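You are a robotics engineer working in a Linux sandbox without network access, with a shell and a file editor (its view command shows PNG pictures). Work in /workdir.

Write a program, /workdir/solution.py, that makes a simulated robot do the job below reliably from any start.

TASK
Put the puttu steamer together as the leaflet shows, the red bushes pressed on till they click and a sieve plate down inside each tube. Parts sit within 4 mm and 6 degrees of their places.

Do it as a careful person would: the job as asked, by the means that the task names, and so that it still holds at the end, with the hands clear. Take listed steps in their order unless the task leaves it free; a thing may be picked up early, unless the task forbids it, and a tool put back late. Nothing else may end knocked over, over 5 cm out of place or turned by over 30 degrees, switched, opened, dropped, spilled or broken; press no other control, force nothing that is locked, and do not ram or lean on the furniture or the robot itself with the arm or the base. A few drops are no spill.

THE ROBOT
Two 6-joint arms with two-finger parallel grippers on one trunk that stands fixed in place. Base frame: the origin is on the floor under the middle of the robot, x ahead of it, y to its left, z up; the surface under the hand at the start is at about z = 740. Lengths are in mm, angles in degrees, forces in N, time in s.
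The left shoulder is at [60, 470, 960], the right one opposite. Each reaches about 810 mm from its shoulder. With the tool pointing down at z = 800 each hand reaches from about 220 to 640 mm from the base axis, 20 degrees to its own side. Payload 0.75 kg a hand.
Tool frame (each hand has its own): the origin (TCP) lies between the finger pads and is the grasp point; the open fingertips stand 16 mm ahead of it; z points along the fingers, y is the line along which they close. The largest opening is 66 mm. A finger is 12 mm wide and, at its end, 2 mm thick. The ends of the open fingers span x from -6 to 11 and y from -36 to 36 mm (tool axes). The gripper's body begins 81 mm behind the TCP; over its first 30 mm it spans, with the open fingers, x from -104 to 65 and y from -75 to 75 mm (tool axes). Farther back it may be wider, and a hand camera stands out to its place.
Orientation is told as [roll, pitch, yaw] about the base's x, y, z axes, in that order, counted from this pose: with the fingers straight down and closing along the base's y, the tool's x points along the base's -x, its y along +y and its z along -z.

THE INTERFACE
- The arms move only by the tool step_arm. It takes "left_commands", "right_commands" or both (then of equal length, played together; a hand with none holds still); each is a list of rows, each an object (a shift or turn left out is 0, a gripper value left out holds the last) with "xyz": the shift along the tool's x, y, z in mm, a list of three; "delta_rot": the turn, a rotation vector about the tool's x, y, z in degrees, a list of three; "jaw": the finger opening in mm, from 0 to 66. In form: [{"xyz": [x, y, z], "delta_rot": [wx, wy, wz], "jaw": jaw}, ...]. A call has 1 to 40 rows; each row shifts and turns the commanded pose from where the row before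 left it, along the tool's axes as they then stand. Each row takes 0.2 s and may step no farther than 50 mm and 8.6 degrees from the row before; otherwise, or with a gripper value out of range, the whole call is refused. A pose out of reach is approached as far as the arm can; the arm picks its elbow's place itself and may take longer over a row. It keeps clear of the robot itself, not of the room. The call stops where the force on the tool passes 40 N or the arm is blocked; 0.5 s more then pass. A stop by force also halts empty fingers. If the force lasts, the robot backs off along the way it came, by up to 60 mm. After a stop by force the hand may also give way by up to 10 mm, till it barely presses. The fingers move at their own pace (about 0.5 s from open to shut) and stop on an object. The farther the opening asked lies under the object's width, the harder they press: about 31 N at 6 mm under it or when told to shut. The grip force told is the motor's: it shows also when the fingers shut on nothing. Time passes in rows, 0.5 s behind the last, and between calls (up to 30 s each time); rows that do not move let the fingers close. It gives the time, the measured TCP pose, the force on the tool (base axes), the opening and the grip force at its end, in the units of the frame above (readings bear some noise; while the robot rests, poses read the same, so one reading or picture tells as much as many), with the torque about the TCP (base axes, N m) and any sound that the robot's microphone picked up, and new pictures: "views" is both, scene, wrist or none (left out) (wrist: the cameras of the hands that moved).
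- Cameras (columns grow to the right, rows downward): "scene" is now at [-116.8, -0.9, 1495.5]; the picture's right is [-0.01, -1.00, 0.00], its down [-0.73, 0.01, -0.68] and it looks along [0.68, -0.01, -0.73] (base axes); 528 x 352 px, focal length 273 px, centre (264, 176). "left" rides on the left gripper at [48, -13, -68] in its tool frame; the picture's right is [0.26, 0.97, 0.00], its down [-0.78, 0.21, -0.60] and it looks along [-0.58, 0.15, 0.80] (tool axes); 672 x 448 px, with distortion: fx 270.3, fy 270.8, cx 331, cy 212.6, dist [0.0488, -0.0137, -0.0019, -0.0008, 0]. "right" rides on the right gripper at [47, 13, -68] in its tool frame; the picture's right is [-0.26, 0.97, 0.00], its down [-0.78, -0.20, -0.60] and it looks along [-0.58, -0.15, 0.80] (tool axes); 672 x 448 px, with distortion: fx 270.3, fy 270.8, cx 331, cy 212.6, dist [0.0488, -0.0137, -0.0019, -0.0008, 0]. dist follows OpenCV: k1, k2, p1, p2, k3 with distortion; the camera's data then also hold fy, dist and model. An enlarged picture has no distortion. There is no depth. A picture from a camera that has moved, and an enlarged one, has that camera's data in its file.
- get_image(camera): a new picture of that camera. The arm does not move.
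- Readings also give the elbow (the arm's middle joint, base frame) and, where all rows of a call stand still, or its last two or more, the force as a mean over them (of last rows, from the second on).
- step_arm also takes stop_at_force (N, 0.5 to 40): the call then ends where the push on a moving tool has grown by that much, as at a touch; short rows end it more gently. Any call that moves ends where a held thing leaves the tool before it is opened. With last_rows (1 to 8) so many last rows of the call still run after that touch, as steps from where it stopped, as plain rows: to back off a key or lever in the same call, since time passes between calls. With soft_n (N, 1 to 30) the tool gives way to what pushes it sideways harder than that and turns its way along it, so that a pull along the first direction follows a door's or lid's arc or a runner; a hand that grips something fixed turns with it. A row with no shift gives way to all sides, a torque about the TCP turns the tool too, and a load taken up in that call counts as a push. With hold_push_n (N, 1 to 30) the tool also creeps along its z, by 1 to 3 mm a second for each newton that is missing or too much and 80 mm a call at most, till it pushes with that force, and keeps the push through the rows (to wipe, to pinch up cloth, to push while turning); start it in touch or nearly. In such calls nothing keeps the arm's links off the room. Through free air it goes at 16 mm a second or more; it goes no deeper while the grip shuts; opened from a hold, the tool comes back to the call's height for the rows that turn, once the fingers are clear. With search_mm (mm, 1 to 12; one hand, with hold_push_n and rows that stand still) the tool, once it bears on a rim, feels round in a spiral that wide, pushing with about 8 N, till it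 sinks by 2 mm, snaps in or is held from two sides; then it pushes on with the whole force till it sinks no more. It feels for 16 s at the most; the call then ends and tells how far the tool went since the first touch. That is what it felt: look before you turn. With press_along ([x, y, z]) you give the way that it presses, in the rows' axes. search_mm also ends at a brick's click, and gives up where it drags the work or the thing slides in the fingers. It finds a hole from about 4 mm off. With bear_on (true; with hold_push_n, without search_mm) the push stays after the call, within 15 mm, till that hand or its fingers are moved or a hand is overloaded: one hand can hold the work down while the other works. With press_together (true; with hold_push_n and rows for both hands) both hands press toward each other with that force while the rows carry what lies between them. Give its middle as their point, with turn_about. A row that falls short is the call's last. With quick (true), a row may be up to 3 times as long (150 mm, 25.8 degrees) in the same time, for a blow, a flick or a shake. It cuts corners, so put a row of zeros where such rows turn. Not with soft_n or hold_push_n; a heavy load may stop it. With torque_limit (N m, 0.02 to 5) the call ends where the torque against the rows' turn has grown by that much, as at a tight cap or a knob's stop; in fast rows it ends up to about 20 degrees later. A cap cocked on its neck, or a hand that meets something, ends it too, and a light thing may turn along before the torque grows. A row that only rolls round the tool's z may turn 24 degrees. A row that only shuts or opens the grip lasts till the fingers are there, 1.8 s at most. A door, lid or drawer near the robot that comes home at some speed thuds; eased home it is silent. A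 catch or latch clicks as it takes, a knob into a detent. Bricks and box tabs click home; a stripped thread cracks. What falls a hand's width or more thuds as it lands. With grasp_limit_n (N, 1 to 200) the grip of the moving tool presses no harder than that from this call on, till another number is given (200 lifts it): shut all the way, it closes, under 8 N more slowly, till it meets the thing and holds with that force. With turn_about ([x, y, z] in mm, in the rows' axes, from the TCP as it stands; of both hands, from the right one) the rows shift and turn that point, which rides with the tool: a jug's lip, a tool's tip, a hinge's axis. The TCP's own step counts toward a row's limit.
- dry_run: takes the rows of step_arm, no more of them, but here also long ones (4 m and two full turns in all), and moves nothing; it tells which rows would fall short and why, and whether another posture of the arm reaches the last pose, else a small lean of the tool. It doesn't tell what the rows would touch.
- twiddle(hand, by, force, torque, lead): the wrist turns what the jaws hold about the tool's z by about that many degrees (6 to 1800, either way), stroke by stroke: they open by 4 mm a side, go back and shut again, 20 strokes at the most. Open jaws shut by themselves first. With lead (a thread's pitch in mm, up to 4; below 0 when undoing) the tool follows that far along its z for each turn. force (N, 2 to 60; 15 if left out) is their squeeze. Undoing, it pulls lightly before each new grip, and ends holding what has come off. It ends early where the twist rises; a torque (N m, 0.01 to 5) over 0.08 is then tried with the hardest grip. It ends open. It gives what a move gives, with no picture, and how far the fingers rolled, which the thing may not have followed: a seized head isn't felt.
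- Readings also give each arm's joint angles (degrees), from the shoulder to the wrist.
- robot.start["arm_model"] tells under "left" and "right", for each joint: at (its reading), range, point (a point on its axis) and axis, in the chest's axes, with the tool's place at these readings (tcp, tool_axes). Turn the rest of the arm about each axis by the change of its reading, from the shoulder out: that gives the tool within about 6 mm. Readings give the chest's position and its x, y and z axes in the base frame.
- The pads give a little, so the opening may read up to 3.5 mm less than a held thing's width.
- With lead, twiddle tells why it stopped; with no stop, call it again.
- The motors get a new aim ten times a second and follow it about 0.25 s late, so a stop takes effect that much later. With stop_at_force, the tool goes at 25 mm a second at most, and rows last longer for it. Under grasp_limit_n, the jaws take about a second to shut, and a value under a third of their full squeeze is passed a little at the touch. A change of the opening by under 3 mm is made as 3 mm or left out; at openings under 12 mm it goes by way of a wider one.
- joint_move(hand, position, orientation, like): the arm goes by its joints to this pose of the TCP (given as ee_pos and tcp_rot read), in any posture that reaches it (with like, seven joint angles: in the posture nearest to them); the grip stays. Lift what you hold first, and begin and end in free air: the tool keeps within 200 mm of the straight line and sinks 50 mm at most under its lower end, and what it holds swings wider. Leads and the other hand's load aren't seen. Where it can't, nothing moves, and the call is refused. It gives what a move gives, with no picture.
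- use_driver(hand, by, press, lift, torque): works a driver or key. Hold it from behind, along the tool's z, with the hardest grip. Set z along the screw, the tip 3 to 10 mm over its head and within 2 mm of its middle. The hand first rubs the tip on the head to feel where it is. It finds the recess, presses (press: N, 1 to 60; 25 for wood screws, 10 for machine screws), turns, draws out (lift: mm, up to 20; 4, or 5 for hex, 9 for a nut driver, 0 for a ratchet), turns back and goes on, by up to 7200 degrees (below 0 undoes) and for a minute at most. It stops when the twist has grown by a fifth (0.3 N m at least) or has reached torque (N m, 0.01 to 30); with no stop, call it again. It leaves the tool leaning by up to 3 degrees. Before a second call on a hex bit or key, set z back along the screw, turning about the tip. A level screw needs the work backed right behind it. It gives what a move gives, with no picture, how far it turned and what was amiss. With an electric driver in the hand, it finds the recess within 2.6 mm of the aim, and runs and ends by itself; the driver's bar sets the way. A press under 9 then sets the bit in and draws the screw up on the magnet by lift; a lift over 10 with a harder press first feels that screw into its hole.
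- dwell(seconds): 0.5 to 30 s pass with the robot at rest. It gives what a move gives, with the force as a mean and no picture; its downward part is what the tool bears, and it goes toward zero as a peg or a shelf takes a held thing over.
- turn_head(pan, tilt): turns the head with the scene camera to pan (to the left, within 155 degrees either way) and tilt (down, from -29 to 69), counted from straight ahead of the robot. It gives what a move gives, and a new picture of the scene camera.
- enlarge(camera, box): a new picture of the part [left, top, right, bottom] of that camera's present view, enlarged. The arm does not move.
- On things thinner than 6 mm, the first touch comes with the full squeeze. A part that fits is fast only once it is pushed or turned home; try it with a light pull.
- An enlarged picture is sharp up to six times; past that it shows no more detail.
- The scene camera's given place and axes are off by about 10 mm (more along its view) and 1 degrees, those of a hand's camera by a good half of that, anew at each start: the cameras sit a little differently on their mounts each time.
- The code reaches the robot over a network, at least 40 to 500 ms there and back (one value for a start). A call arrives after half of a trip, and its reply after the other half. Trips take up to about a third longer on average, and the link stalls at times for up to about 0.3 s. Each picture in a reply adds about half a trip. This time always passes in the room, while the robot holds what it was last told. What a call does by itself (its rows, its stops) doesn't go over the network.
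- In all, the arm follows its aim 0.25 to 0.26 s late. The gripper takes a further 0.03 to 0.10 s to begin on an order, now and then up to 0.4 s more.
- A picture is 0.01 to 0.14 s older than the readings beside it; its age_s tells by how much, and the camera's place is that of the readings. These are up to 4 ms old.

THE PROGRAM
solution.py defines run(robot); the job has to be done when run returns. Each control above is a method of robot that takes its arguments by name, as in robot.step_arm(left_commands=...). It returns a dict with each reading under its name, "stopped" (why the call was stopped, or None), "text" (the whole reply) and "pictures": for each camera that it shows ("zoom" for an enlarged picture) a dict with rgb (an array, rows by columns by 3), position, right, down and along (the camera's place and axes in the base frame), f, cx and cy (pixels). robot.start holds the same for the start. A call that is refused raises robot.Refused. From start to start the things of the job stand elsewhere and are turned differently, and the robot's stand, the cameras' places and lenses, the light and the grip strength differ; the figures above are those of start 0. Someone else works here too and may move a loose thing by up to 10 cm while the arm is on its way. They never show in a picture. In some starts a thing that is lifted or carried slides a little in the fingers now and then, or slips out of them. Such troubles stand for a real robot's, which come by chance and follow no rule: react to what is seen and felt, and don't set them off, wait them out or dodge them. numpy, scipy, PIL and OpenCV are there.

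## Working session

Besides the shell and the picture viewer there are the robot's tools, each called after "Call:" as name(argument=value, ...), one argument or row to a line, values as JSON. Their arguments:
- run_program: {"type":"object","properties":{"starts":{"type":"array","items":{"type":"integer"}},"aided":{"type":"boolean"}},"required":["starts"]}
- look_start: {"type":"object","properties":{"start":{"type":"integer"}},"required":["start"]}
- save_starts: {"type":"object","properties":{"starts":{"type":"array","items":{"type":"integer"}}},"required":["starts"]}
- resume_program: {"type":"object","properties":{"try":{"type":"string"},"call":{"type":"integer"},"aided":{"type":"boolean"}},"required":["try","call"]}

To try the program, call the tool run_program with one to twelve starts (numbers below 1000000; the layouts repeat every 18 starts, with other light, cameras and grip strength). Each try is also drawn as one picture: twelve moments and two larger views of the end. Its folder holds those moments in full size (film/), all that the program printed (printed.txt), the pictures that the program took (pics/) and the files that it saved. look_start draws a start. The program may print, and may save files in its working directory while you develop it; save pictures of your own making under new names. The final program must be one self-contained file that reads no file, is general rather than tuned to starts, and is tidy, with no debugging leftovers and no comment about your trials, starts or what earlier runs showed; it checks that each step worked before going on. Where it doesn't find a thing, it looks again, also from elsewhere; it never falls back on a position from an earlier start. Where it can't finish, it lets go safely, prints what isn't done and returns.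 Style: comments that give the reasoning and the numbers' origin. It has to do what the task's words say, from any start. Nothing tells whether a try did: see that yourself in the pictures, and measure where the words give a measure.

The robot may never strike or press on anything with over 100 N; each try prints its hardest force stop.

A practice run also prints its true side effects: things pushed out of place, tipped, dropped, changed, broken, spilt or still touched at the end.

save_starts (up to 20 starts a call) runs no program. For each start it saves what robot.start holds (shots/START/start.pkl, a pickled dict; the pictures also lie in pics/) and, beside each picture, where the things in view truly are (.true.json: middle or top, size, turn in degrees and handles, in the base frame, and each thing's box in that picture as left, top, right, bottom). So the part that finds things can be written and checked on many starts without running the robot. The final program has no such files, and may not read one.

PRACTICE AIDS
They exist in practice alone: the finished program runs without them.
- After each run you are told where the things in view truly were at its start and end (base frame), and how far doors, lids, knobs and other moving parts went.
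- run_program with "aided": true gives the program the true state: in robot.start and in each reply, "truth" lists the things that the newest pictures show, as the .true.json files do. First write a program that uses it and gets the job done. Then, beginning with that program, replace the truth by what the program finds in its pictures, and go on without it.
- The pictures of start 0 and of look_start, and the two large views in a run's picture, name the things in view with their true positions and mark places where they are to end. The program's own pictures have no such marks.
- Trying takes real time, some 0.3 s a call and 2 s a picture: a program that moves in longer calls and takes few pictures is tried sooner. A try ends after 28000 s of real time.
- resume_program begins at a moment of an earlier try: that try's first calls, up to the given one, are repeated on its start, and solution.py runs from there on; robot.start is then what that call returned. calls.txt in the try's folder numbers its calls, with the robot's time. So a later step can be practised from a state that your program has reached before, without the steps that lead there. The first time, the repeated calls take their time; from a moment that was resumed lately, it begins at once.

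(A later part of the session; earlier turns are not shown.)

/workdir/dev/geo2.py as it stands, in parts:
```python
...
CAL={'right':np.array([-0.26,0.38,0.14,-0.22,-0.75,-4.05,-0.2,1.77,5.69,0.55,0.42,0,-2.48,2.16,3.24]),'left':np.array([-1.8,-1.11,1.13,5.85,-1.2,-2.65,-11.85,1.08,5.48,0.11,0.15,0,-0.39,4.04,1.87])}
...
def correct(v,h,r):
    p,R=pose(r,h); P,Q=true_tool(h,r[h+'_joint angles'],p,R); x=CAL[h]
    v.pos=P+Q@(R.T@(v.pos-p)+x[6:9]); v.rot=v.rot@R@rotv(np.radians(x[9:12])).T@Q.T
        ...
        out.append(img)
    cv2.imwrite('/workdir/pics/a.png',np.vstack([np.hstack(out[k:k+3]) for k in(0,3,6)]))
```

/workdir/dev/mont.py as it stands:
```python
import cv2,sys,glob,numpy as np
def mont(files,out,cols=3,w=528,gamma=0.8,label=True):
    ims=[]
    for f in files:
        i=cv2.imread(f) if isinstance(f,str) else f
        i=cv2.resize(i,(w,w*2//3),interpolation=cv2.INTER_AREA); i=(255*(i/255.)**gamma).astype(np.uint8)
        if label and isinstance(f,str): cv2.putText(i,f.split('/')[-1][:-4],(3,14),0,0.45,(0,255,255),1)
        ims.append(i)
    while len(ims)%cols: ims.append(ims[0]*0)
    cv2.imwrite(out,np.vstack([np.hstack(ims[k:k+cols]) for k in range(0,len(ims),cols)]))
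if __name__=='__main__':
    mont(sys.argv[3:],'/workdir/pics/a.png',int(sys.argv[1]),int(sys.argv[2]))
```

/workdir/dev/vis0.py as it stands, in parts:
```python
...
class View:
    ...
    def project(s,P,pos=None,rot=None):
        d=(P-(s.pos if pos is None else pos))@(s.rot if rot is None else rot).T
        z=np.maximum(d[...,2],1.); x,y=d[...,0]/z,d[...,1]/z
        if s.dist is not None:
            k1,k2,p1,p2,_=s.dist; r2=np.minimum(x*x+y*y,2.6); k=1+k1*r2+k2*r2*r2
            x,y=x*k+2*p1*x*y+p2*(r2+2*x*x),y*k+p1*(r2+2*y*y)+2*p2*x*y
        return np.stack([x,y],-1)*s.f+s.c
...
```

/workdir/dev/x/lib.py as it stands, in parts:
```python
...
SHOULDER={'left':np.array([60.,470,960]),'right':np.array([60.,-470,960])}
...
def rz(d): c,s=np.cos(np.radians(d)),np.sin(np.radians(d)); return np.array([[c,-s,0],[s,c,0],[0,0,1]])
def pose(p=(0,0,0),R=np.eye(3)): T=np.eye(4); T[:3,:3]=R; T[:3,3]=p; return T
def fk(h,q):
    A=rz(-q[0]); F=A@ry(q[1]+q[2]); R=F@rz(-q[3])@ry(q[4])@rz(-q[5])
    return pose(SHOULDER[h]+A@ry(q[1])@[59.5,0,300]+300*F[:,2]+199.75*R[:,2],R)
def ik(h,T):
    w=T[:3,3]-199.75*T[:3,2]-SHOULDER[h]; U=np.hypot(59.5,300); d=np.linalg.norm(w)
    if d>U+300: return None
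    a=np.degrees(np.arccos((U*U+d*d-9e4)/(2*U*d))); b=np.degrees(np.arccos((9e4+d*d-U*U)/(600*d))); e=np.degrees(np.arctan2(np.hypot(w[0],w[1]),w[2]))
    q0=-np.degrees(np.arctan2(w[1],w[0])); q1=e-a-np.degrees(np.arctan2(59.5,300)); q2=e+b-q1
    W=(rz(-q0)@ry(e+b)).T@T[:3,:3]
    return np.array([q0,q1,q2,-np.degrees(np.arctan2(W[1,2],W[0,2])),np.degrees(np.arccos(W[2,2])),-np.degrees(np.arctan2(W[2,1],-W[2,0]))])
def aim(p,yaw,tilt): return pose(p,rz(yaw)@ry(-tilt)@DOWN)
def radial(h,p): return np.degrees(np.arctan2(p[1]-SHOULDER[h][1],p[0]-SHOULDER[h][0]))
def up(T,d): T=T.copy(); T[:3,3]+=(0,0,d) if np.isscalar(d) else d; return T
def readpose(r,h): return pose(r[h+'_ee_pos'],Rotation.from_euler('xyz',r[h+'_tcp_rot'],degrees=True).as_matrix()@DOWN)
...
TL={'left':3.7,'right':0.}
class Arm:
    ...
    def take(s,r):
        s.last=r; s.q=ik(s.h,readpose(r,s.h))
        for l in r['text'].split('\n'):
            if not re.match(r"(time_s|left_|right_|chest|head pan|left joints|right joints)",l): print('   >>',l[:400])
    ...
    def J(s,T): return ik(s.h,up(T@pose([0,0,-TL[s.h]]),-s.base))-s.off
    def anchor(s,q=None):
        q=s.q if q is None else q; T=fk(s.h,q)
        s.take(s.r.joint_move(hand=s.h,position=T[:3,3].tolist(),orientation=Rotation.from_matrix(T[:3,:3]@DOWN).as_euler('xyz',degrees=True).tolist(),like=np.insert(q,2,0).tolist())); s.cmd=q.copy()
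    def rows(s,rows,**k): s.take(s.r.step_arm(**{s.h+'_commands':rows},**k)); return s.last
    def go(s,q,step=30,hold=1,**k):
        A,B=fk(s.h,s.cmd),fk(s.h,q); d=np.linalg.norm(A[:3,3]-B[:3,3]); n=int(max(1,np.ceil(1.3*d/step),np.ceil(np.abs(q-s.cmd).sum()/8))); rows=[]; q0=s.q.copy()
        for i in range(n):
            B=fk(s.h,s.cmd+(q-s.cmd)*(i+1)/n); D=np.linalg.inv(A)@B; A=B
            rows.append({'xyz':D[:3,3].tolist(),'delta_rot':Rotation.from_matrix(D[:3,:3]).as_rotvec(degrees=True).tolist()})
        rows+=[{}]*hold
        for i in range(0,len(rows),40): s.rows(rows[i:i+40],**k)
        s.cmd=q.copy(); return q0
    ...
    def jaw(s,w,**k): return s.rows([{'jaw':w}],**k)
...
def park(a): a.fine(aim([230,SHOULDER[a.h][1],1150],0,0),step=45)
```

Call:
resume_program(
  try="009_start0",
  call=31,
  aided=true,
)

```text
start 0: the program ran to its end; ended at 122 s after 36 calls; force stops 0; side effects: none; picture: runs/012_start0/film.png
truly, at the start (base frame, mm): steamer pot middle [428.0, -15.0, 780.0], turned -97.0 degrees; nozzle lid middle [437.0, 246.0, 762.0], turned -6.0 degrees; puttu tube middle [633.0, -431.0, 803.0], turned -139.0 degrees; sieve plate middle [602.0, -107.0, 797.0], turned -65.0 degrees; vented cap middle [423.0, -475.0, 760.0], turned -76.0 degrees; puttu tube middle [489.0, -278.0, 803.0], turned 39.0 degrees; sieve plate middle [398.0, -309.0, 797.0], turned 66.0 degrees; vented cap middle [434.0, -184.0, 760.0], turned -171.0 degrees; puttu tube middle [308.0, -447.0, 803.0], turned -180.0 degrees; sieve plate middle [260.0, -289.0, 797.0], turned 99.0 degrees; vented cap middle [251.0, -45.0, 760.0], turned 167.0 degrees; rubber bush middle [230.0, 175.0, 747.0], turned -178.0 degrees; rubber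 bush middle [265.0, 52.0, 747.0], turned 95.0 degrees; rubber bush middle [267.0, 408.0, 747.0], turned 168.0 degrees; leaflet middle [667.0, 292.0, 873.0], turned -85.0 degrees
truly, at the end (base frame, mm): steamer pot middle [428.0, -16.0, 780.0], turned -97.0 degrees; nozzle lid middle [430.0, -17.0, 834.0], turned -27.0 degrees; puttu tube middle [633.0, -431.0, 803.0], turned -139.0 degrees; sieve plate middle [602.0, -107.0, 797.0], turned -65.0 degrees; vented cap middle [423.0, -475.0, 760.0], turned -76.0 degrees; puttu tube middle [489.0, -278.0, 803.0], turned 39.0 degrees; sieve plate middle [398.0, -309.0, 797.0], turned 66.0 degrees; vented cap middle [434.0, -184.0, 760.0], turned -171.0 degrees; puttu tube middle [308.0, -447.0, 803.0], turned -180.0 degrees; sieve plate middle [260.0, -289.0, 797.0], turned 99.0 degrees; vented cap middle [251.0, -45.0, 760.0], turned 167.0 degrees; rubber bush middle [230.0, 175.0, 747.0], turned -178.0 degrees; rubber bush middle [265.0, 52.0, 747.0], turned 95.0 degrees; rubber bush middle [384.0, -22.0, 840.0], turned -115.0 degrees; leaflet middle [667.0, 292.0, 873.0], turned -85.0 degrees
picked [ 1.8 -0.2  0.1] p=[270.3 408.3 760.1] F=[-4.6  1.   3.1] w=45.0 g=4.2  
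[381.1 -16.6   0. ] held [379.0, -18.0, 913.0] yaw -112.0 tilt 2 ft [904.0, 921.0] p=[377.1 -15.4 926. ] F=[-4.7  8.2 -1. ] w=45.0 g=4.3  
40 [ 1.4  0.  -0.1] p=[382.6 -16.6 882.3] F=[ 0.3 -1.2  2.1] w=45.0 g=3.4  
25 [-0.9 -0.4 -2.5] p=[380.2 -17.  864.9] F=[-0.9  2.6  0.9] w=45.0 g=3.3  
20 [-0.3 -0.9  0.8] p=[380.8 -17.5 863.2] F=[ 3.6 -7.  -1. ] w=45.0 g=3.8  
16 [-0.7  1.6 -0. ] p=[380.5 -15.  858.4] F=[ 0.4 -3.3  4. ] w=45.0 g=3.8  
12 [0.  0.2 4. ] p=[381.2 -16.4 858.4] F=[-4.7  6.8  1.1] w=45.0 g=4.0  
8 [ 0.6 -0.6  7.5] p=[381.8 -17.3 857.9] F=[-5.8  7.6  2.5] w=45.0 g=3.4  
4 [ 0.7 -1.5  6.9] p=[381.8 -18.1 853.3] F=[ 2.4 -3.6  6.2] w=45.0 g=4.2  
0 [ 0.7 -1.6 10.4] p=[381.8 -18.2 852.8] F=[-4.1  6.8  4.4] w=45.0 g=4.2  
-4 [ 2.  -3.7 11.3] p=[383.1 -20.4 849.7] F=[-2.   3.5  5.5] w=45.0 g=4.3  
-8 [ 1.4 -2.5  9.8] p=[382.5 -19.2 844.2] F=[ 2.  -2.9  8.1] w=47.4 g=7.4  
-12 [ 1.4 -2.8 13.4] p=[382.5 -19.4 843.8] F=[-6.3 10.3  7.9] w=47.4 g=6.6  
[384.0, -22.0, 839.0] yaw -115.0 tilt 22 ft [820.0, 859.0]
p=[381.7 -19.5 842.2] F=[-5.6  9.2  7. ] w=58.3 g=0.0  
[384.0, -22.0, 840.0] yaw -115.0 tilt 22 ft [820.0, 859.0]
```

```bash
cd /workdir && cat $(ls -d runs/*/ | tail -1)log.txt | cut -c1-200
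```

```text
left d=[-52.41, -69.28, 32.64, 0.75, 64.88, 0.52] e=[0.61, -0.6, -0.19, -0.18, 0.3, 0.51] err=[-4.5  1.3  2.7]
left d=[6.95, 17.31, 26.36, 11.01, -31.85, -133.72] e=[0.36, 0.14, 0.11, 0.2, -0.22, -0.15] err=[ 0.2 -1.  -1.4]
left d=[-0.15, 19.05, 13.33, 4.53, -31.79, -8.33] e=[-0.42, -0.14, 0.24, 0.17, -0.39, -0.81] err=[-0.8 -1.7 -0.6]
left d=[-0.4, 7.15, 0.99, 2.81, -8.11, -4.81] e=[-0.02, -0.18, 0.46, 0.06, -0.55, -0.35] err=[ 1.1 -0.7  0.5]
left d=[0.16, 3.65, 0.64, 1.6, -4.28, -1.44] e=[-0.18, -0.01, 0.2, 0.14, -0.21, -0.68] err=[-0.7 -0.1 -0. ]
left d=[-0.15, 2.03, -0.44, 1.05, -1.55, -2.22] e=[-0.07, -0.02, -0.53, 0.14, -0.05, 0.04] err=[ 1.8 -0.2  0.1]
left d=[-0.01, -14.12, -1.58, -5.74, 15.19, 8.08] e=[-0.06, -1.64, -0.52, -0.16, 0.46, 0.54] err=[ 0.6 -0.1 -0.5]
left d=[-0.25, -12.0, -4.03, -2.59, 15.64, 4.69] e=[0.2, -0.91, -1.24, -0.17, 0.48, 0.75] err=[-3.4  1.4  0.1]
left d=[0.67, -6.24, -8.53, -1.46, 14.29, 3.97] e=[0.19, -1.19, -1.08, 0.22, 0.79, 0.37] err=[ 1.6 -0.1 -0.9]
left d=[49.73, 56.47, -71.99, -11.27, -7.93, 133.17] e=[-0.04, -0.16, -1.21, 0.1, -0.21, 0.11] err=[-4.1  1.2 -6.4]
left d=[-0.39, 1.64, 5.75, 0.01, -8.87, -0.34] e=[-0.22, -0.23, -0.22, -0.03, -0.08, -0.1] err=[ 1.4  0.  -0.1]
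left d=[0.22, 1.2, 1.11, -0.01, -1.8, 0.28] e=[0.06, -0.61, 0.06, -0.02, -0.34, 0.01] err=[-0.9 -0.4 -2.5]
left d=[-0.02, -0.11, 0.66, -0.01, -1.1, -0.5] e=[-0.26, -2.95, 0.07, -0.01, -0.23, 0.02] err=[-0.3 -0.9  0.8]
left d=[-0.11, -0.07, 1.06, 0.01, -0.84, 0.64] e=[-0.15, -0.21, -0.69, -0.02, 0.16, -0.0] err=[-0.7  1.6 -0. ]
left d=[0.01, 0.12, -0.17, 0.04, -0.27, -0.19] e=[0.19, -0.05, -1.14, -0.06, -0.14, -0.11] err=[0.  0.2 4. ]
left d=[-0.0, 0.13, -0.08, 0.02, -0.25, -0.09] e=[0.19, 0.11, -1.05, -0.08, -0.44, -0.03] err=[ 0.6 -0.6  7.5]
left d=[0.04, 0.06, 0.91, -0.02, -1.59, -0.1] e=[0.15, 0.34, -0.53, -0.06, 0.6, 0.08] err=[ 0.7 -1.5  6.9]
left d=[0.01, 0.12, -0.15, 0.01, 0.13, -0.01] e=[0.14, 0.51, -1.04, -0.06, 0.23, 0.38] err=[ 0.7 -1.6 10.4]
left d=[0.02, 0.51, -0.24, -0.05, -0.66, 0.1] e=[0.12, 0.31, -0.8, -0.02, 0.06, 0.28] err=[ 2.  -3.7 11.3]
left d=[-0.03, 0.05, 1.03, 0.05, -1.18, 0.05] e=[0.15, 0.57, -0.48, -0.07, 0.71, -0.06] err=[ 1.4 -2.5  9.8]
left d=[0.01, 0.13, -0.19, 0.01, 0.16, -0.01] e=[0.13, 0.76, -0.98, -0.07, 0.32, -0.06] err=[ 1.4 -2.8 13.4]
left d=[0.02, -0.98, -2.97, 0.12, 4.85, -0.26] e=[0.03, -2.79, -0.71, -0.19, 0.1, 0.2] err=[-0.2 -1.4  3. ]
left d=[-0.02, -1.25, -1.08, 0.05, 2.38, 0.44] e=[-0.25, -2.75, -0.84, -0.23, 0.5, 0.2] err=[-0.7 -1.4  0. ]
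left d=[-0.04, -1.27, -2.0, -0.26, 3.57, -0.24] e=[-0.25, -2.66, -0.66, 0.05, 0.25, -0.21] err=[-0.5 -0.3  1.7]
```

```bash
cd /workdir/dev/x && cat lib.py - > /workdir/solution.py <<'E'
def run(robot):
    L,R=Arm(robot,'left'),Arm(robot,'right'); L.anchor(); R.anchor(); park(L); park(R); out=[]
    R.go(R.J(aim([330,-290,1010],70,45)),step=45,hold=4)
    for yaw,w in((0,66),(-90,66),(-180,66),(90,66),(0,20),(-90,20)):
        L.jaw(w); L.go(L.J(aim([400,60,1000],yaw,0)),step=45,hold=5)
        r=robot.dwell(seconds=0.5); out.append((r,robot.get_image(camera='right')['pictures']['right'],robot.enlarge(camera='right',box=[150,20,510,260])['pictures']['zoom']))
    park(R); L.jaw(40)
    T=aim([400,20,900],radial('left',[400,20]),15); log=[]
    def rec(tag): log.append((tag,L.last['time_s'],L.cmd.copy(),L.q.copy()))
    for rep in range(3):
        L.go(L.J(up(T,[40*rep-40,60,90])),step=40,hold=0); rec('far')
        L.go(L.J(up(T,20)),step=30,hold=0); rec('near')
        for i in range(5): L.take(robot.dwell(seconds=0.5)); rec('dwell')
        for i in range(4): L.rows([{}]); rec('zero')
        for i in range(10): L.go(L.J(up(T,18-2*i)),hold=0); rec('down2')
    for d in([.4,0,0],[0,.4,0]):
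        P=np.zeros(3)
        for sg in [1]*10+[-1]*20+[1]*10: P=P+sg*np.array(d); L.go(L.J(up(T,P)),hold=0); rec('side')
    pickle.dump((out,log),open('log.pkl','wb'))
E
```

```text
(no output)
```

Call:
run_program(
  starts=[0],
  aided=true,
)

```text
start 0: the program ran to its end; ended at 202 s after 180 calls; force stops 0; side effects: none; picture: runs/013_start0/film.png
truly, at the start (base frame, mm): steamer pot middle [428.0, -15.0, 780.0], turned -97.0 degrees; nozzle lid middle [437.0, 246.0, 762.0], turned -6.0 degrees; puttu tube middle [633.0, -431.0, 803.0], turned -139.0 degrees; sieve plate middle [602.0, -107.0, 797.0], turned -65.0 degrees; vented cap middle [423.0, -475.0, 760.0], turned -76.0 degrees; puttu tube middle [489.0, -278.0, 803.0], turned 39.0 degrees; sieve plate middle [398.0, -309.0, 797.0], turned 66.0 degrees; vented cap middle [434.0, -184.0, 760.0], turned -171.0 degrees; puttu tube middle [308.0, -447.0, 803.0], turned -180.0 degrees; sieve plate middle [260.0, -289.0, 797.0], turned 99.0 degrees; vented cap middle [251.0, -45.0, 760.0], turned 167.0 degrees; rubber bush middle [230.0, 175.0, 747.0], turned -178.0 degrees; rubber bush middle [265.0, 52.0, 747.0], turned 95.0 degrees; rubber bush middle [267.0, 408.0, 747.0], turned 168.0 degrees; leaflet middle [667.0, 292.0, 873.0], turned -85.0 degrees
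truly, at the end (base frame, mm): steamer pot middle [428.0, -15.0, 780.0], turned -97.0 degrees; nozzle lid middle [437.0, 246.0, 762.0], turned -6.0 degrees; puttu tube middle [633.0, -431.0, 803.0], turned -139.0 degrees; sieve plate middle [602.0, -107.0, 797.0], turned -65.0 degrees; vented cap middle [423.0, -475.0, 760.0], turned -76.0 degrees; puttu tube middle [489.0, -278.0, 803.0], turned 39.0 degrees; sieve plate middle [398.0, -309.0, 797.0], turned 66.0 degrees; vented cap middle [434.0, -184.0, 760.0], turned -171.0 degrees; puttu tube middle [308.0, -447.0, 803.0], turned -180.0 degrees; sieve plate middle [260.0, -289.0, 797.0], turned 99.0 degrees; vented cap middle [251.0, -45.0, 760.0], turned 167.0 degrees; rubber bush middle [230.0, 175.0, 747.0], turned -178.0 degrees; rubber bush middle [265.0, 52.0, 747.0], turned 95.0 degrees; rubber bush middle [267.0, 408.0, 747.0], turned 168.0 degrees; leaflet middle [667.0, 292.0, 873.0], turned -85.0 degrees
```

```bash
cd /workdir/dev/x && cat > a1.py <<'E'
from lib import *
out,log=pickle.load(open('/workdir/runs/013_start0/log.pkl','rb'))
np.set_printoptions(precision=2)
for i,(tag,t,c,q) in enumerate(log):
    if i<42 or (i>=63 and i%2==0 and i<105): print(tag,t,'e',c-q,'dp',fk('left',q)[:3,3]-fk('left',c)[:3,3], 'p',fk('left',q)[:3,3] if tag!='down2' else '')
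E
python3 a1.py
```

```text
far 78.6 e [ 0.28 -2.47  0.26 -0.   -0.39  0.42] dp [  2.27   1.04 -20.13] p [365.7  78.4 968.7]
near 80.2 e [ 0.19 -0.77  0.17  0.16 -0.96  0.17] dp [ 0.2   4.05 -7.32] p [400.9  20.7 910.1]
dwell 81.3 e [ 0.17 -0.84  0.27  0.17 -0.9   0.14] dp [ 0.4   3.45 -7.32] p [401.1  20.1 910.1]
dwell 82.4 e [ 0.15 -0.81  0.23  0.18 -0.79  0.1 ] dp [ 0.4   3.15 -7.22] p [401.1  19.8 910.2]
dwell 83.5 e [ 0.14 -0.87  0.38  0.18 -0.87  0.1 ] dp [ 0.5   2.85 -7.02] p [401.2  19.5 910.4]
dwell 84.6 e [ 0.12 -0.91  0.44  0.18 -0.9   0.09] dp [ 0.5   2.65 -7.02] p [401.2  19.3 910.4]
dwell 85.7 e [ 0.12 -0.88  0.4   0.19 -0.79  0.07] dp [ 0.6   2.45 -6.92] p [401.3  19.1 910.5]
zero 86.5 e [ 0.11 -0.9   0.43  0.19 -0.8   0.07] dp [ 0.6   2.35 -6.92] p [401.3  19.  910.5]
zero 87.3 e [ 0.07 -0.99  0.56  0.2  -0.85  0.03] dp [ 0.5   1.85 -7.02] p [401.2  18.5 910.4]
zero 88.1 e [ 0.08 -1.    0.58  0.17 -0.85  0.14] dp [ 0.5   1.75 -7.02] p [401.2  18.4 910.4]
zero 88.9 e [ 0.07 -1.02  0.62  0.17 -0.87  0.14] dp [ 0.5   1.65 -7.02] p [401.2  18.3 910.4]
down2 89.8 e [ 0.07 -0.85  0.54  0.2  -0.65  0.08] dp [ 0.84  1.28 -5.71] p 
down2 90.6 e [ 0.07 -0.8   0.71  0.11 -0.68  0.08] dp [ 0.98  0.51 -4.2 ] p 
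down2 91.4 e [ 0.12 -0.71  0.45  0.12 -0.51  0.08] dp [ 1.12  1.23 -4.69] p 
down2 92.2 e [ 0.09 -0.59  0.1   0.12 -0.37  0.1 ] dp [ 0.26  1.86 -5.48] p 
down2 93.0 e [ 0.08 -0.53  0.21  0.14 -0.44  0.06] dp [ 0.41  1.59 -4.37] p 
down2 93.8 e [ 0.08 -0.72  0.47  0.14 -0.71  0.07] dp [ 0.55  1.61 -4.86] p 
down2 94.6 e [ 0.12 -0.63  0.58  0.03 -0.71  0.12] dp [ 0.89  1.14 -3.35] p 
down2 95.4 e [ 0.11 -0.77  0.65  0.08 -0.65 -0.05] dp [ 1.13  0.87 -4.24] p 
down2 96.2 e [ 0.1  -0.69  0.29  0.11 -0.48 -0.11] dp [ 0.58  1.7  -5.43] p 
down2 97.0 e [ 0.1  -0.61  0.5   0.11 -0.77 -0.11] dp [ 0.62  1.62 -3.62] p 
far 98.6 e [ 0.17 -2.39  0.49  0.12 -0.12  0.27] dp [  2.97  -0.47 -18.94] p [405.7  77.2 969.1]
near 100.2 e [ 0.3  -0.23 -0.82  0.08 -0.31  0.15] dp [-0.2   5.95 -7.32] p [400.5  22.6 910.1]
dwell 101.3 e [ 0.28 -0.14 -1.02  0.1  -0.    0.1 ] dp [-0.2   5.65 -7.42] p [400.5  22.3 910. ]
dwell 102.4 e [ 0.27 -0.17 -0.95  0.1  -0.05  0.09] dp [-0.2   5.45 -7.32] p [400.5  22.1 910.1]
dwell 103.5 e [ 0.26 -0.24 -0.83  0.1  -0.1   0.08] dp [-0.1   5.15 -7.32] p [400.6  21.8 910.1]
dwell 104.6 e [ 0.24 -0.25 -0.8   0.11 -0.02  0.05] dp [-0.    4.75 -7.22] p [400.7  21.4 910.2]
dwell 105.7 e [ 0.23 -0.27 -0.77  0.11 -0.03  0.05] dp [-0.    4.65 -7.22] p [400.7  21.3 910.2]
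zero 106.5 e [ 0.23 -0.32 -0.68  0.11 -0.07  0.05] dp [ 0.1   4.45 -7.22] p [400.8  21.1 910.2]
zero 107.3 e [ 0.22 -0.34 -0.65  0.11 -0.08  0.04] dp [ 0.1   4.35 -7.22] p [400.8  21.  910.2]
zero 108.1 e [ 0.22 -0.36 -0.63  0.12 -0.08  0.04] dp [ 0.1   4.25 -7.32] p [400.8  20.9 910.1]
zero 108.9 e [ 0.21 -0.33 -0.61  0.11 -0.14  0.03] dp [-0.    4.25 -6.92] p [400.7  20.9 910.5]
down2 109.7 e [ 0.23 -0.19 -0.55  0.11  0.07  0.1 ] dp [ 0.74  3.48 -5.01] p 
down2 110.5 e [ 0.21 -0.15 -0.31  0.16 -0.02 -0.05] dp [ 1.18  2.81 -3.3 ] p 
down2 111.3 e [ 0.18 -0.12 -0.2   0.2  -0.07 -0.23] dp [ 1.22  2.43 -2.39] p 
down2 112.2 e [ 0.19 -0.2  -0.02  0.21 -0.27 -0.24] dp [ 1.36  2.46 -2.28] p 
down2 113.0 e [ 0.13 -0.08 -0.16  0.24 -0.26 -0.34] dp [ 0.71  2.59 -1.87] p 
down2 113.8 e [ 0.1  -0.2   0.09  0.22 -0.48 -0.26] dp [ 0.65  2.21 -1.76] p 
down2 114.7 e [ 0.13 -0.1  -0.02  0.16 -0.44  0.04] dp [ 0.49  2.44 -1.45] p 
down2 115.5 e [ 0.14 -0.07 -0.07  0.18 -0.32  0.01] dp [ 0.73  2.37 -1.34] p 
down2 116.3 e [ 0.13 -0.04 -0.39  0.19 -0.03  0.03] dp [ 0.38  2.7  -2.63] p 
down2 117.1 e [ 0.13 -0.14 -0.29  0.2  -0.13  0.01] dp [ 0.42  2.72 -3.12] p 
side 139.0 e [ 0.08 -0.21 -0.1   0.23 -0.35 -0.12] dp [ 0.13  2.41 -2.9 ] p [401.2  18.8 894.4]
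side 140.6 e [ 0.03 -0.42 -0.19  0.21 -0.34 -0.06] dp [-0.66  2.6  -5.49] p [401.2  19.  891.8]
side 142.2 e [-0.05 -0.33 -0.39  0.23 -0.23 -0.14] dp [-1.45  2.59 -5.68] p [401.2  19.  891.6]
side 143.8 e [-0.11 -0.28 -0.57  0.26 -0.1  -0.23] dp [-2.14  2.48 -6.16] p [401.3  18.9 891.1]
side 145.5 e [-0.11 -0.43 -0.49  0.2  -0.1   0.01] dp [-2.13  2.27 -7.15] p [402.1  18.7 890.1]
side 147.1 e [-0.03 -0.52 -0.32  0.21 -0.09 -0.02] dp [-1.04  2.18 -7.06] p [402.4  18.6 890.2]
side 148.7 e [ 0.05 -0.65 -0.12  0.19 -0.17  0.07] dp [-0.15  2.19 -7.18] p [402.5  18.6 890.1]
side 150.3 e [ 0.11 -0.75 -0.17  0.17 -0.32  0.14] dp [-0.26  3.2  -8.59] p [401.6  19.6 888.7]
side 151.9 e [ 0.17 -0.83 -0.1   0.15 -0.3   0.19] dp [ 0.33  3.31 -9.  ] p [401.4  19.7 888.3]
side 153.6 e [ 0.22 -0.96 -0.07  0.14 -0.41  0.26] dp [  0.52   3.92 -10.12] p [400.8  20.3 887.2]
side 155.2 e [ 0.27 -1.1   0.12  0.12 -0.56  0.32] dp [  1.01   4.03 -10.53] p [400.5  20.4 886.8]
side 156.8 e [ 0.23 -1.21  0.21  0.13 -0.56  0.27] dp [  0.9    3.54 -11.04] p [399.6  19.9 886.3]
side 158.4 e [ 0.28 -1.29  0.29  0.11 -0.66  0.32] dp [  1.2    3.85 -11.45] p [399.1  20.2 885.9]
side 160.0 e [ 0.23 -1.37  0.38  0.12 -0.67  0.26] dp [  0.99   3.36 -11.77] p [398.1  19.7 885.6]
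side 161.6 e [ 0.25 -1.49  0.43  0.14 -0.72  0.17] dp [  1.18   3.57 -12.68] p [397.5  19.9 884.7]
side 163.2 e [ 0.17 -1.36  0.15  0.14 -0.56  0.19] dp [  0.19   3.66 -12.87] p [397.3  20.  884.5]
side 164.8 e [ 0.1  -1.26 -0.04  0.16 -0.47  0.11] dp [ -0.6    3.65 -12.95] p [397.3  20.  884.4]
side 166.5 e [ 0.04 -1.17 -0.2   0.18 -0.4   0.04] dp [ -1.3    3.64 -12.94] p [397.4  20.  884.4]
side 168.1 e [-0.04 -1.07 -0.36  0.23 -0.35 -0.16] dp [ -2.09   3.63 -12.83] p [397.4  20.  884.5]
side 169.7 e [-0.05 -0.99 -0.47  0.21 -0.3  -0.06] dp [ -2.38   3.72 -12.72] p [397.9  20.1 884.6]
side 171.3 e [-0.08 -1.07 -0.3   0.33 -0.4  -0.15] dp [ -2.09   3.43 -12.52] p [398.2  20.6 884.8]
```

```bash
cd /workdir/dev/x && cat lib.py - > /workdir/solution.py <<'E'
def band(a):
    r=np.hypot(*(fk(a.h,a.q)[:2,3]-SHOULDER[a.h][:2])); return np.array([.17,.5+r/850,.4,.08,.1,.1])
def stepB(a,T,gain=.6,k=1.):
    q=a.J(T); B=k*band(a); d=q-a.q; u=q+a.bias+B*np.clip(d/(.25*B),-1,1); a.go(u,step=30,hold=0); a.bias+=gain*(q-a.q)
def stepA(a,T,gain=.8):
    a.go(a.J(up(T,a.I)),step=30,hold=0); a.I+=gain*(T[:3,3]-a.T()[:3,3])
def run(robot):
    L,R=Arm(robot,'left'),Arm(robot,'right'); L.anchor(); R.anchor(); park(L); park(R); rng=np.random.default_rng(0); res={}
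    for p,dy,tilt in(([400,20,900],0,15),([450,150,890],40,0),([400,20,1060],0,45),([350,300,880],-60,0),([450,100,980],-25,30),([300,100,880],60,0)):
        for name in('A','B','C'):
            T=aim(p,radial('left',p)+dy,tilt); L.go(L.J(up(T,[*rng.normal(0,40,2),70]))if tilt<40 else L.J(up(T,[-40,40,50])),step=45,hold=0); q0=L.go(L.J(up(T,40)),step=30,hold=1)
            L.I=np.zeros(3); L.bias=L.cmd-L.q-band(L)*np.clip((L.q-q0)/.3,-1,1); E=[]
            for d in(26,20,15,11,8,6,4,2,0,-2,-4,-6):
                stepA(L,up(T,d)) if name=='A' else stepB(L,up(T,d)) if name=='B' else stepB(L,up(T,d),.5,.7)
                e=rz(-radial('left',p))@(L.T()[:3,3]-up(T,d)[:3,3]); E.append(e)
            E=np.array(E); res.setdefault(name,[]).append(E); print(name,'r',E[:,0],'t',E[:,1])
    for n in res: print(n,np.sqrt((np.array(res[n])[:,5:]**2).mean((0,1))).round(2).tolist())
E
```

```text
(no output)
```

Call:
run_program(
  starts=[0],
  aided=true,
)

```text
start 0: the program ran to its end; ended at 261 s after 256 calls; force stops 0; side effects: none; picture: runs/014_start0/film.png
truly, at the start (base frame, mm): steamer pot middle [428.0, -15.0, 780.0], turned -97.0 degrees; nozzle lid middle [437.0, 246.0, 762.0], turned -6.0 degrees; puttu tube middle [633.0, -431.0, 803.0], turned -139.0 degrees; sieve plate middle [602.0, -107.0, 797.0], turned -65.0 degrees; vented cap middle [423.0, -475.0, 760.0], turned -76.0 degrees; puttu tube middle [489.0, -278.0, 803.0], turned 39.0 degrees; sieve plate middle [398.0, -309.0, 797.0], turned 66.0 degrees; vented cap middle [434.0, -184.0, 760.0], turned -171.0 degrees; puttu tube middle [308.0, -447.0, 803.0], turned -180.0 degrees; sieve plate middle [260.0, -289.0, 797.0], turned 99.0 degrees; vented cap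 middle [251.0, -45.0, 760.0], turned 167.0 degrees; rubber bush middle [230.0, 175.0, 747.0], turned -178.0 degrees; rubber bush middle [265.0, 52.0, 747.0], turned 95.0 degrees; rubber bush middle [267.0, 408.0, 747.0], turned 168.0 degrees; leaflet middle [667.0, 292.0, 873.0], turned -85.0 degrees
truly, at the end (base frame, mm): steamer pot middle [428.0, -15.0, 780.0], turned -97.0 degrees; nozzle lid middle [437.0, 246.0, 762.0], turned -6.0 degrees; puttu tube middle [633.0, -431.0, 803.0], turned -139.0 degrees; sieve plate middle [602.0, -107.0, 797.0], turned -65.0 degrees; vented cap middle [423.0, -475.0, 760.0], turned -76.0 degrees; puttu tube middle [489.0, -278.0, 803.0], turned 39.0 degrees; sieve plate middle [398.0, -309.0, 797.0], turned 66.0 degrees; vented cap middle [434.0, -184.0, 760.0], turned -171.0 degrees; puttu tube middle [308.0, -447.0, 803.0], turned -180.0 degrees; sieve plate middle [260.0, -289.0, 797.0], turned 99.0 degrees; vented cap middle [251.0, -45.0, 760.0], turned 167.0 degrees; rubber bush middle [230.0, 175.0, 747.0], turned -178.0 degrees; rubber bush middle [265.0, 52.0, 747.0], turned 95.0 degrees; rubber bush middle [267.0, 408.0, 747.0], turned 168.0 degrees; leaflet middle [667.0, 292.0, 873.0], turned -85.0 degrees
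A r [-2.7 -2.6  1.2  1.7  0.4 -0.4 -0.4  1.   0.5 -0.2  0.7  0.7] t [ 1.1  1.  -0.  -0.  -0.1  0.  -0.5 -1.  -0.8 -0.8 -0.7 -0.8]
B r [ 0.5  0.5  0.9  0.3 -0.4 -0.3 -0.4  0.5 -2.1 -0.1  0.2  1.2] t [-0.2 -0.2 -0.6 -0.8 -0.5 -0.2 -0.2  0.  -0.3  0.4 -0.  -0.6]
C r [ 0.8  0.1 -0.4 -0.3 -0.6 -0.1 -0.7  0.1  0.5 -0.2  0.2 -0.4] t [-0.7 -0.6 -0.3 -0.1 -0.2 -0.1  0.8  0.   0.3 -0.2  0.4  0.2]
A r [-1.6 -2.9  0.6  2.2 -0.3  0.4 -0.3 -0.   0.5  0.9 -0.  -0.5] t [ 1.2  0.4  0.2  0.2 -0.  -0.1 -0.5 -0.3 -0.6 -0.2 -0.3 -0.5]
B r [ 0.6 -1.7  0.2 -0.5  0.7  0.4  0.3 -0.5  0.2  0.7  0.3 -0.4] t [ 1.3  0.2  0.1 -0.6  0.1  0.3  0.3  0.2 -0.   0.4 -0.8 -0.9]
C r [ 0.8  1.3  0.8  0.1  0.3  0.  -0.6 -1.3  0.6  1.1 -0.   0.1] t [ 0.2  0.4  0.3 -0.3 -0.2 -0.1  0.3 -0.2  0.6  0.6 -0.1  0.1]
A r [ 0.2 -0.7  0.2  1.  -0.3 -0.4 -0.2 -0.1  0.4 -0.7  0.   0.3] t [-1.8 -1.3 -0.3 -0.  -0.   0.6  0.5  1.   1.3  1.4  0.5  0.1]
B r [-0.2 -0.1 -0.5 -0.3 -0.1 -0.3  0.   0.3 -0.4 -0.1 -0.1  0.2] t [-0.3  1.6  0.2 -0.2  0.   0.6  0.1 -0.2 -0.1 -0.5  0.4 -0.1]
C r [-0.4  0.6 -0.3 -0.5  0.8  1.   0.3 -0.4 -0.1  0.   0.1 -0.3] t [ 0.8  0.4  0.3 -0.2 -1.2 -1.4 -0.1  0.8 -0.8  0.1  0.  -0.3]
A r [ 0.6 -1.3 -0.1  0.5  0.1 -0.3  0.   0.1  0.2  0.3  0.3 -0.1] t [-1.  -1.2 -0.5  0.   1.1  1.2  0.9  0.  -0.2 -0.5 -0.3 -0.1]
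B r [-1.   0.3  0.4  0.7 -1.1  1.9 -0.5 -0.1 -0.8  0.7 -0.4 -1. ] t [-0.1  0.9  0.3  0.2  0.4 -0.6 -0.3  1.1  0.6 -0.1  0.3 -0.2]
C r [ 1.6  0.1 -0.3  0.3  0.7  0.6 -0.5 -0.4 -0.4 -1.   0.   0.2] t [-0.4 -0.3  0.  -0.7 -0.6 -0.4 -0.4 -0.2 -0.1 -0.2  0.3  0.3]
A r [ 0.   0.4 -0.5 -0.4 -0.3  0.1 -0.4 -0.2  0.1  0.6  0.2 -0.3] t [-0.2 -0.1 -2.2 -1.   0.7  1.2  1.3  0.5  0.   0.2  0.1  0.3]
B r [-1.4 -0.7 -0.1 -0.5 -0.4 -0.   0.1 -0.1 -0.1 -0.2 -1.1  0.1] t [ 1.1 -0.1  0.5  0.8  0.2  1.3 -0.1 -0.6 -0.4  0.5 -0.5 -0.7]
C r [ 0.1  0.8  0.7  1.3 -0.2  0.3 -0.8 -1.2  0.4  0.3 -1.1  0.1] t [-0.3  0.5  0.8  0.2 -0.2 -0.2 -0.6 -0.5 -0.9 -1.1 -1.2 -0.3]
A r [-0.3  0.   0.3 -0.3  1.   0.8 -0.7 -0.6 -0.7 -0.1  0.4  0.4] t [-0.8 -0.8 -0.7  0.2  0.1  0.2  0.2  0.4  0.4  0.2  0.4  0.1]
B r [ 0.2  0.6  0.6  0.9  0.6 -0.2 -0.1  0.2 -1.1 -0.  -1.1 -0.2] t [ 0.4  0.4 -0.3  1.1  1.2 -1.5  0.4 -0.3 -0.8 -0.4 -1.1  0.1]
C r [-0.2  0.1 -0.4  0.8 -1.8 -1.5 -1.1  0.2 -0.2 -0.3  0.  -0.1] t [-0.4 -0.2  0.   0.3  0.2  0.2  0.1  0.2  0.2 -0.7 -0.4 -0.1]
A [0.45, 0.63, 1.17]
B [0.66, 0.57, 1.36]
C [0.6, 0.51, 1.16]
```

```bash
cd /workdir && cd dev && cat > grip.py <<'E'
from geo2 import *
import sys; sys.path.insert(0,'x'); import lib, itertools
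out,log=pickle.load(open('/workdir/runs/013_start0/log.pkl','rb'))
def true(r,h): q=lib.ik(h,lib.readpose(r,h)); return lib.up(lib.fk(h,q+CAL[h][:6]),CAL[h][12:])@lib.pose([0,0,lib.TL[h]])
ims=[]
for r,pic,zoom in out:
    v=View(zoom); correct(v,'right',r); T=true(r,'left'); img=(255*(v.rgb[:,:,::-1]/255.)**0.5).astype(np.uint8).copy(); w=r['left_gripper_width']
    eye=np.linalg.inv(T)@np.r_[v.pos,1]; ax=0 if abs(eye[1])>abs(eye[0]) else 1
    for z in range(-200,21,20):
        for a in range(-100,101,20):
            p=np.array([0,0,z,1.]); p[ax]=a; u=v.project((T@p)[:3]); cv2.circle(img,tuple(int(k) for k in u),2 if a and z%100 else 3,(0,255,0) if a and z%100 else (0,0,255),-1)
    p=np.array([0,0,20,1.]); p[ax]=100; cv2.putText(img,'+'+'xy'[ax],tuple(int(k) for k in v.project((T@p)[:3])),0,.6,(255,0,0),2); print(eye)
    ims.append(img[:,100:572])
cv2.imwrite('/workdir/pics/a.png',np.vstack([np.hstack(ims[:3]),np.hstack(ims[3:])]))
E
python3 grip.py
```

```text
[ 103.  -425.   -29.3    1. ]
[-423.6 -107.7  -33.4    1. ]
[-107.7  423.4  -33.3    1. ]
[424.9 102.  -35.9   1. ]
[ 105.7 -423.8  -28.6    1. ]
[-423.8 -106.8  -35.4    1. ]
```

View /workdir/pics/a.png

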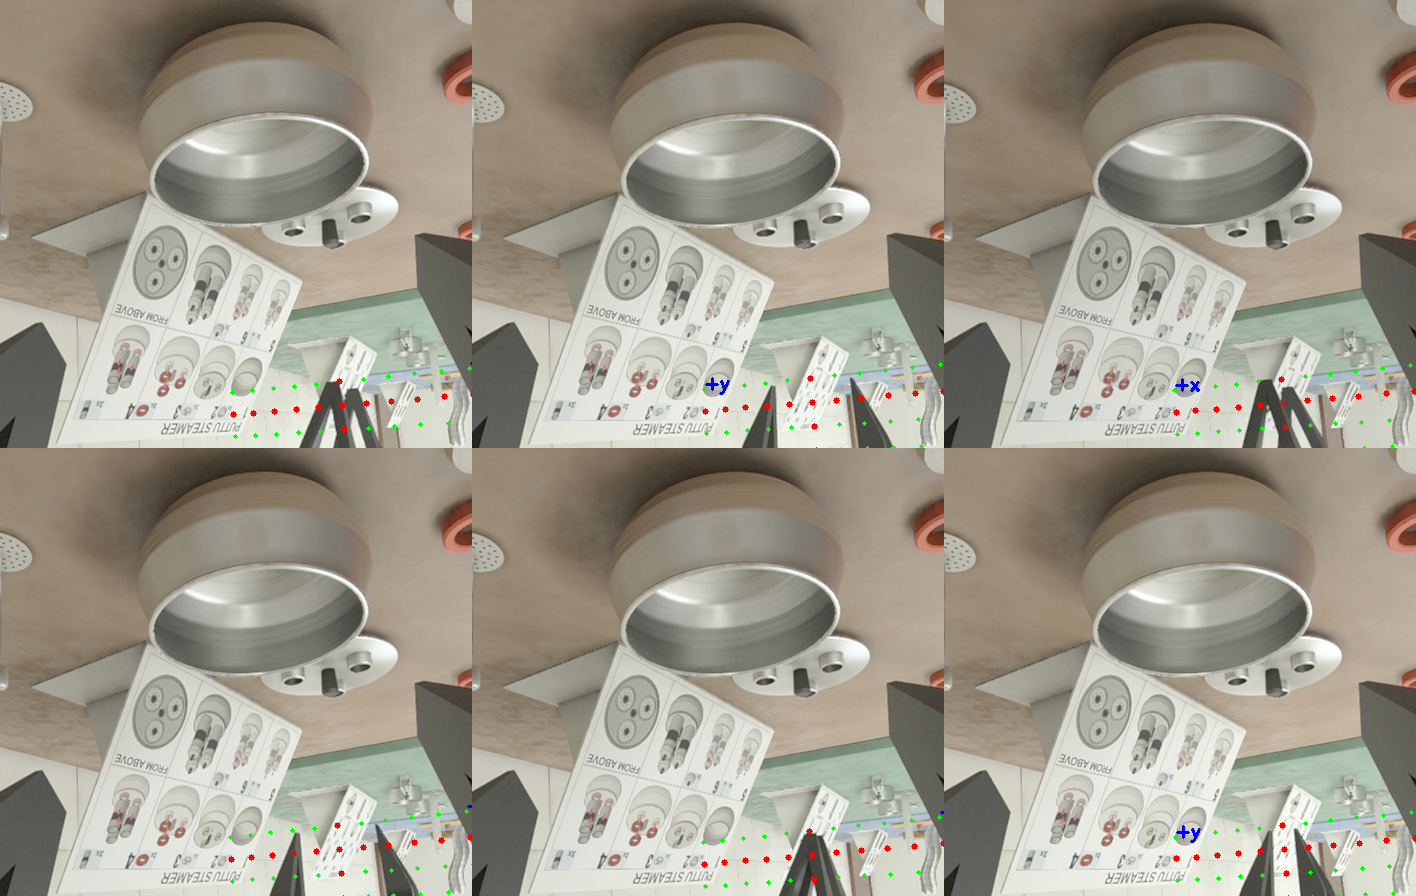

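```bash
cd /workdir/dev/x && cat lib.py - > /workdir/solution.py <<'E'
def run(robot):
    L,R=Arm(robot,'left'),Arm(robot,'right'); L.anchor(); R.anchor(); park(L); park(R); out=[]
    R.go(R.J(aim([340,-270,1030],66,62)),step=45,hold=4)
    for yaw,w in((-10,66),(-100,66),(-190,66),(80,66),(-10,20),(-100,20)):
        L.jaw(w); L.go(L.J(aim([400,60,880],yaw,0)),step=45,hold=5)
        r=robot.dwell(seconds=0.5); out.append((r,None,robot.enlarge(camera='right',box=[170,60,470,260])['pictures']['zoom']))
    pickle.dump((out,[]),open('log.pkl','wb'))
E
cd .. && sed -i 's/013_start0/015_start0/' grip.py
```

```text
(no output)
```

Call:
run_program(
  starts=[0],
  aided=true,
)

```text
start 0: the program ran to its end; ended at 68 s after 30 calls; force stops 0; side effects: none; picture: runs/015_start0/film.png
truly, at the start (base frame, mm): steamer pot middle [428.0, -15.0, 780.0], turned -97.0 degrees; nozzle lid middle [437.0, 246.0, 762.0], turned -6.0 degrees; puttu tube middle [633.0, -431.0, 803.0], turned -139.0 degrees; sieve plate middle [602.0, -107.0, 797.0], turned -65.0 degrees; vented cap middle [423.0, -475.0, 760.0], turned -76.0 degrees; puttu tube middle [489.0, -278.0, 803.0], turned 39.0 degrees; sieve plate middle [398.0, -309.0, 797.0], turned 66.0 degrees; vented cap middle [434.0, -184.0, 760.0], turned -171.0 degrees; puttu tube middle [308.0, -447.0, 803.0], turned -180.0 degrees; sieve plate middle [260.0, -289.0, 797.0], turned 99.0 degrees; vented cap middle [251.0, -45.0, 760.0], turned 167.0 degrees; rubber bush middle [230.0, 175.0, 747.0], turned -178.0 degrees; rubber bush middle [265.0, 52.0, 747.0], turned 95.0 degrees; rubber bush middle [267.0, 408.0, 747.0], turned 168.0 degrees; leaflet middle [667.0, 292.0, 873.0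], turned -85.0 degrees
truly, at the end (base frame, mm): steamer pot middle [428.0, -15.0, 780.0], turned -97.0 degrees; nozzle lid middle [437.0, 246.0, 762.0], turned -6.0 degrees; puttu tube middle [633.0, -431.0, 803.0], turned -139.0 degrees; sieve plate middle [602.0, -107.0, 797.0], turned -65.0 degrees; vented cap middle [423.0, -475.0, 760.0], turned -76.0 degrees; puttu tube middle [489.0, -278.0, 803.0], turned 39.0 degrees; sieve plate middle [398.0, -309.0, 797.0], turned 66.0 degrees; vented cap middle [434.0, -184.0, 760.0], turned -171.0 degrees; puttu tube middle [308.0, -447.0, 803.0], turned -180.0 degrees; sieve plate middle [260.0, -289.0, 797.0], turned 99.0 degrees; vented cap middle [251.0, -45.0, 760.0], turned 167.0 degrees; rubber bush middle [230.0, 175.0, 747.0], turned -178.0 degrees; rubber bush middle [265.0, 52.0, 747.0], turned 95.0 degrees; rubber bush middle [267.0, 408.0, 747.0], turned 168.0 degrees; leaflet middle [667.0, 292.0, 873.0], turned -85.0 degrees
```

```bash
cd /workdir/dev && python3 grip.py
```

```text
[  27.4 -413.6 -148.     1. ]
[-413.5  -26.9 -146.4    1. ]
[ -28.2  413.5 -148.9    1. ]
[ 413.4   26.9 -148.3    1. ]
[  28.5 -412.7 -145.8    1. ]
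[-413.4  -27.8 -148.3    1. ]
```

View /workdir/pics/a.png

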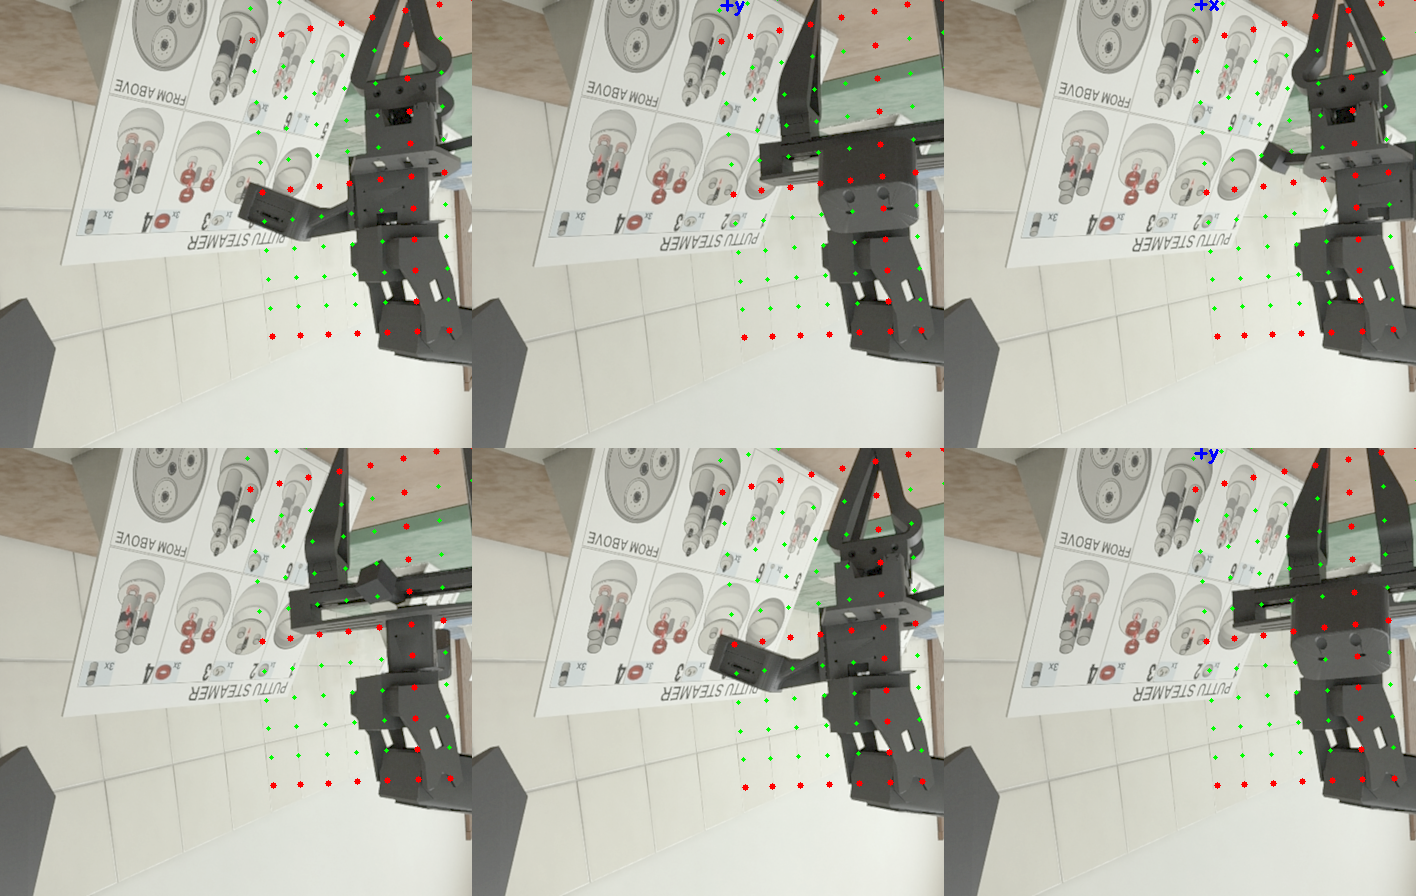

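Call:
save_starts(
  starts=[18,19,20,21,22,23,24,25,26,27,28,29],
)

```text
shots/18: start.pkl, pics/000_scene.true.json, pics/000_right.true.json, pics/000_left.true.json
shots/19: start.pkl, pics/000_scene.true.json, pics/000_right.true.json, pics/000_left.true.json
shots/20: start.pkl, pics/000_scene.true.json, pics/000_right.true.json, pics/000_left.true.json
shots/21: start.pkl, pics/000_scene.true.json, pics/000_right.true.json, pics/000_left.true.json
shots/22: start.pkl, pics/000_scene.true.json, pics/000_right.true.json, pics/000_left.true.json
shots/23: start.pkl, pics/000_scene.true.json, pics/000_right.true.json, pics/000_left.true.json
shots/24: start.pkl, pics/000_scene.true.json, pics/000_right.true.json, pics/000_left.true.json
shots/25: start.pkl, pics/000_scene.true.json, pics/000_right.true.json, pics/000_left.true.json
shots/26: start.pkl, pics/000_scene.true.json, pics/000_right.true.json, pics/000_left.true.json
shots/27: start.pkl, pics/000_scene.true.json, pics/000_right.true.json, pics/000_left.true.json
shots/28: start.pkl, pics/000_scene.true.json, pics/000_right.true.json, pics/000_left.true.json
shots/29: start.pkl, pics/000_scene.true.json, pics/000_right.true.json, pics/000_left.true.json
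```

```bash
cd /workdir && python3 - <<'E'
import sys; sys.path.insert(0,'dev')
from mont import mont
mont([f'shots/{s}/pics/000_scene.png' for s in list(range(0,30))],'pics/a.png',6,264,1.0,False)
E
```

```text
(no output)
```

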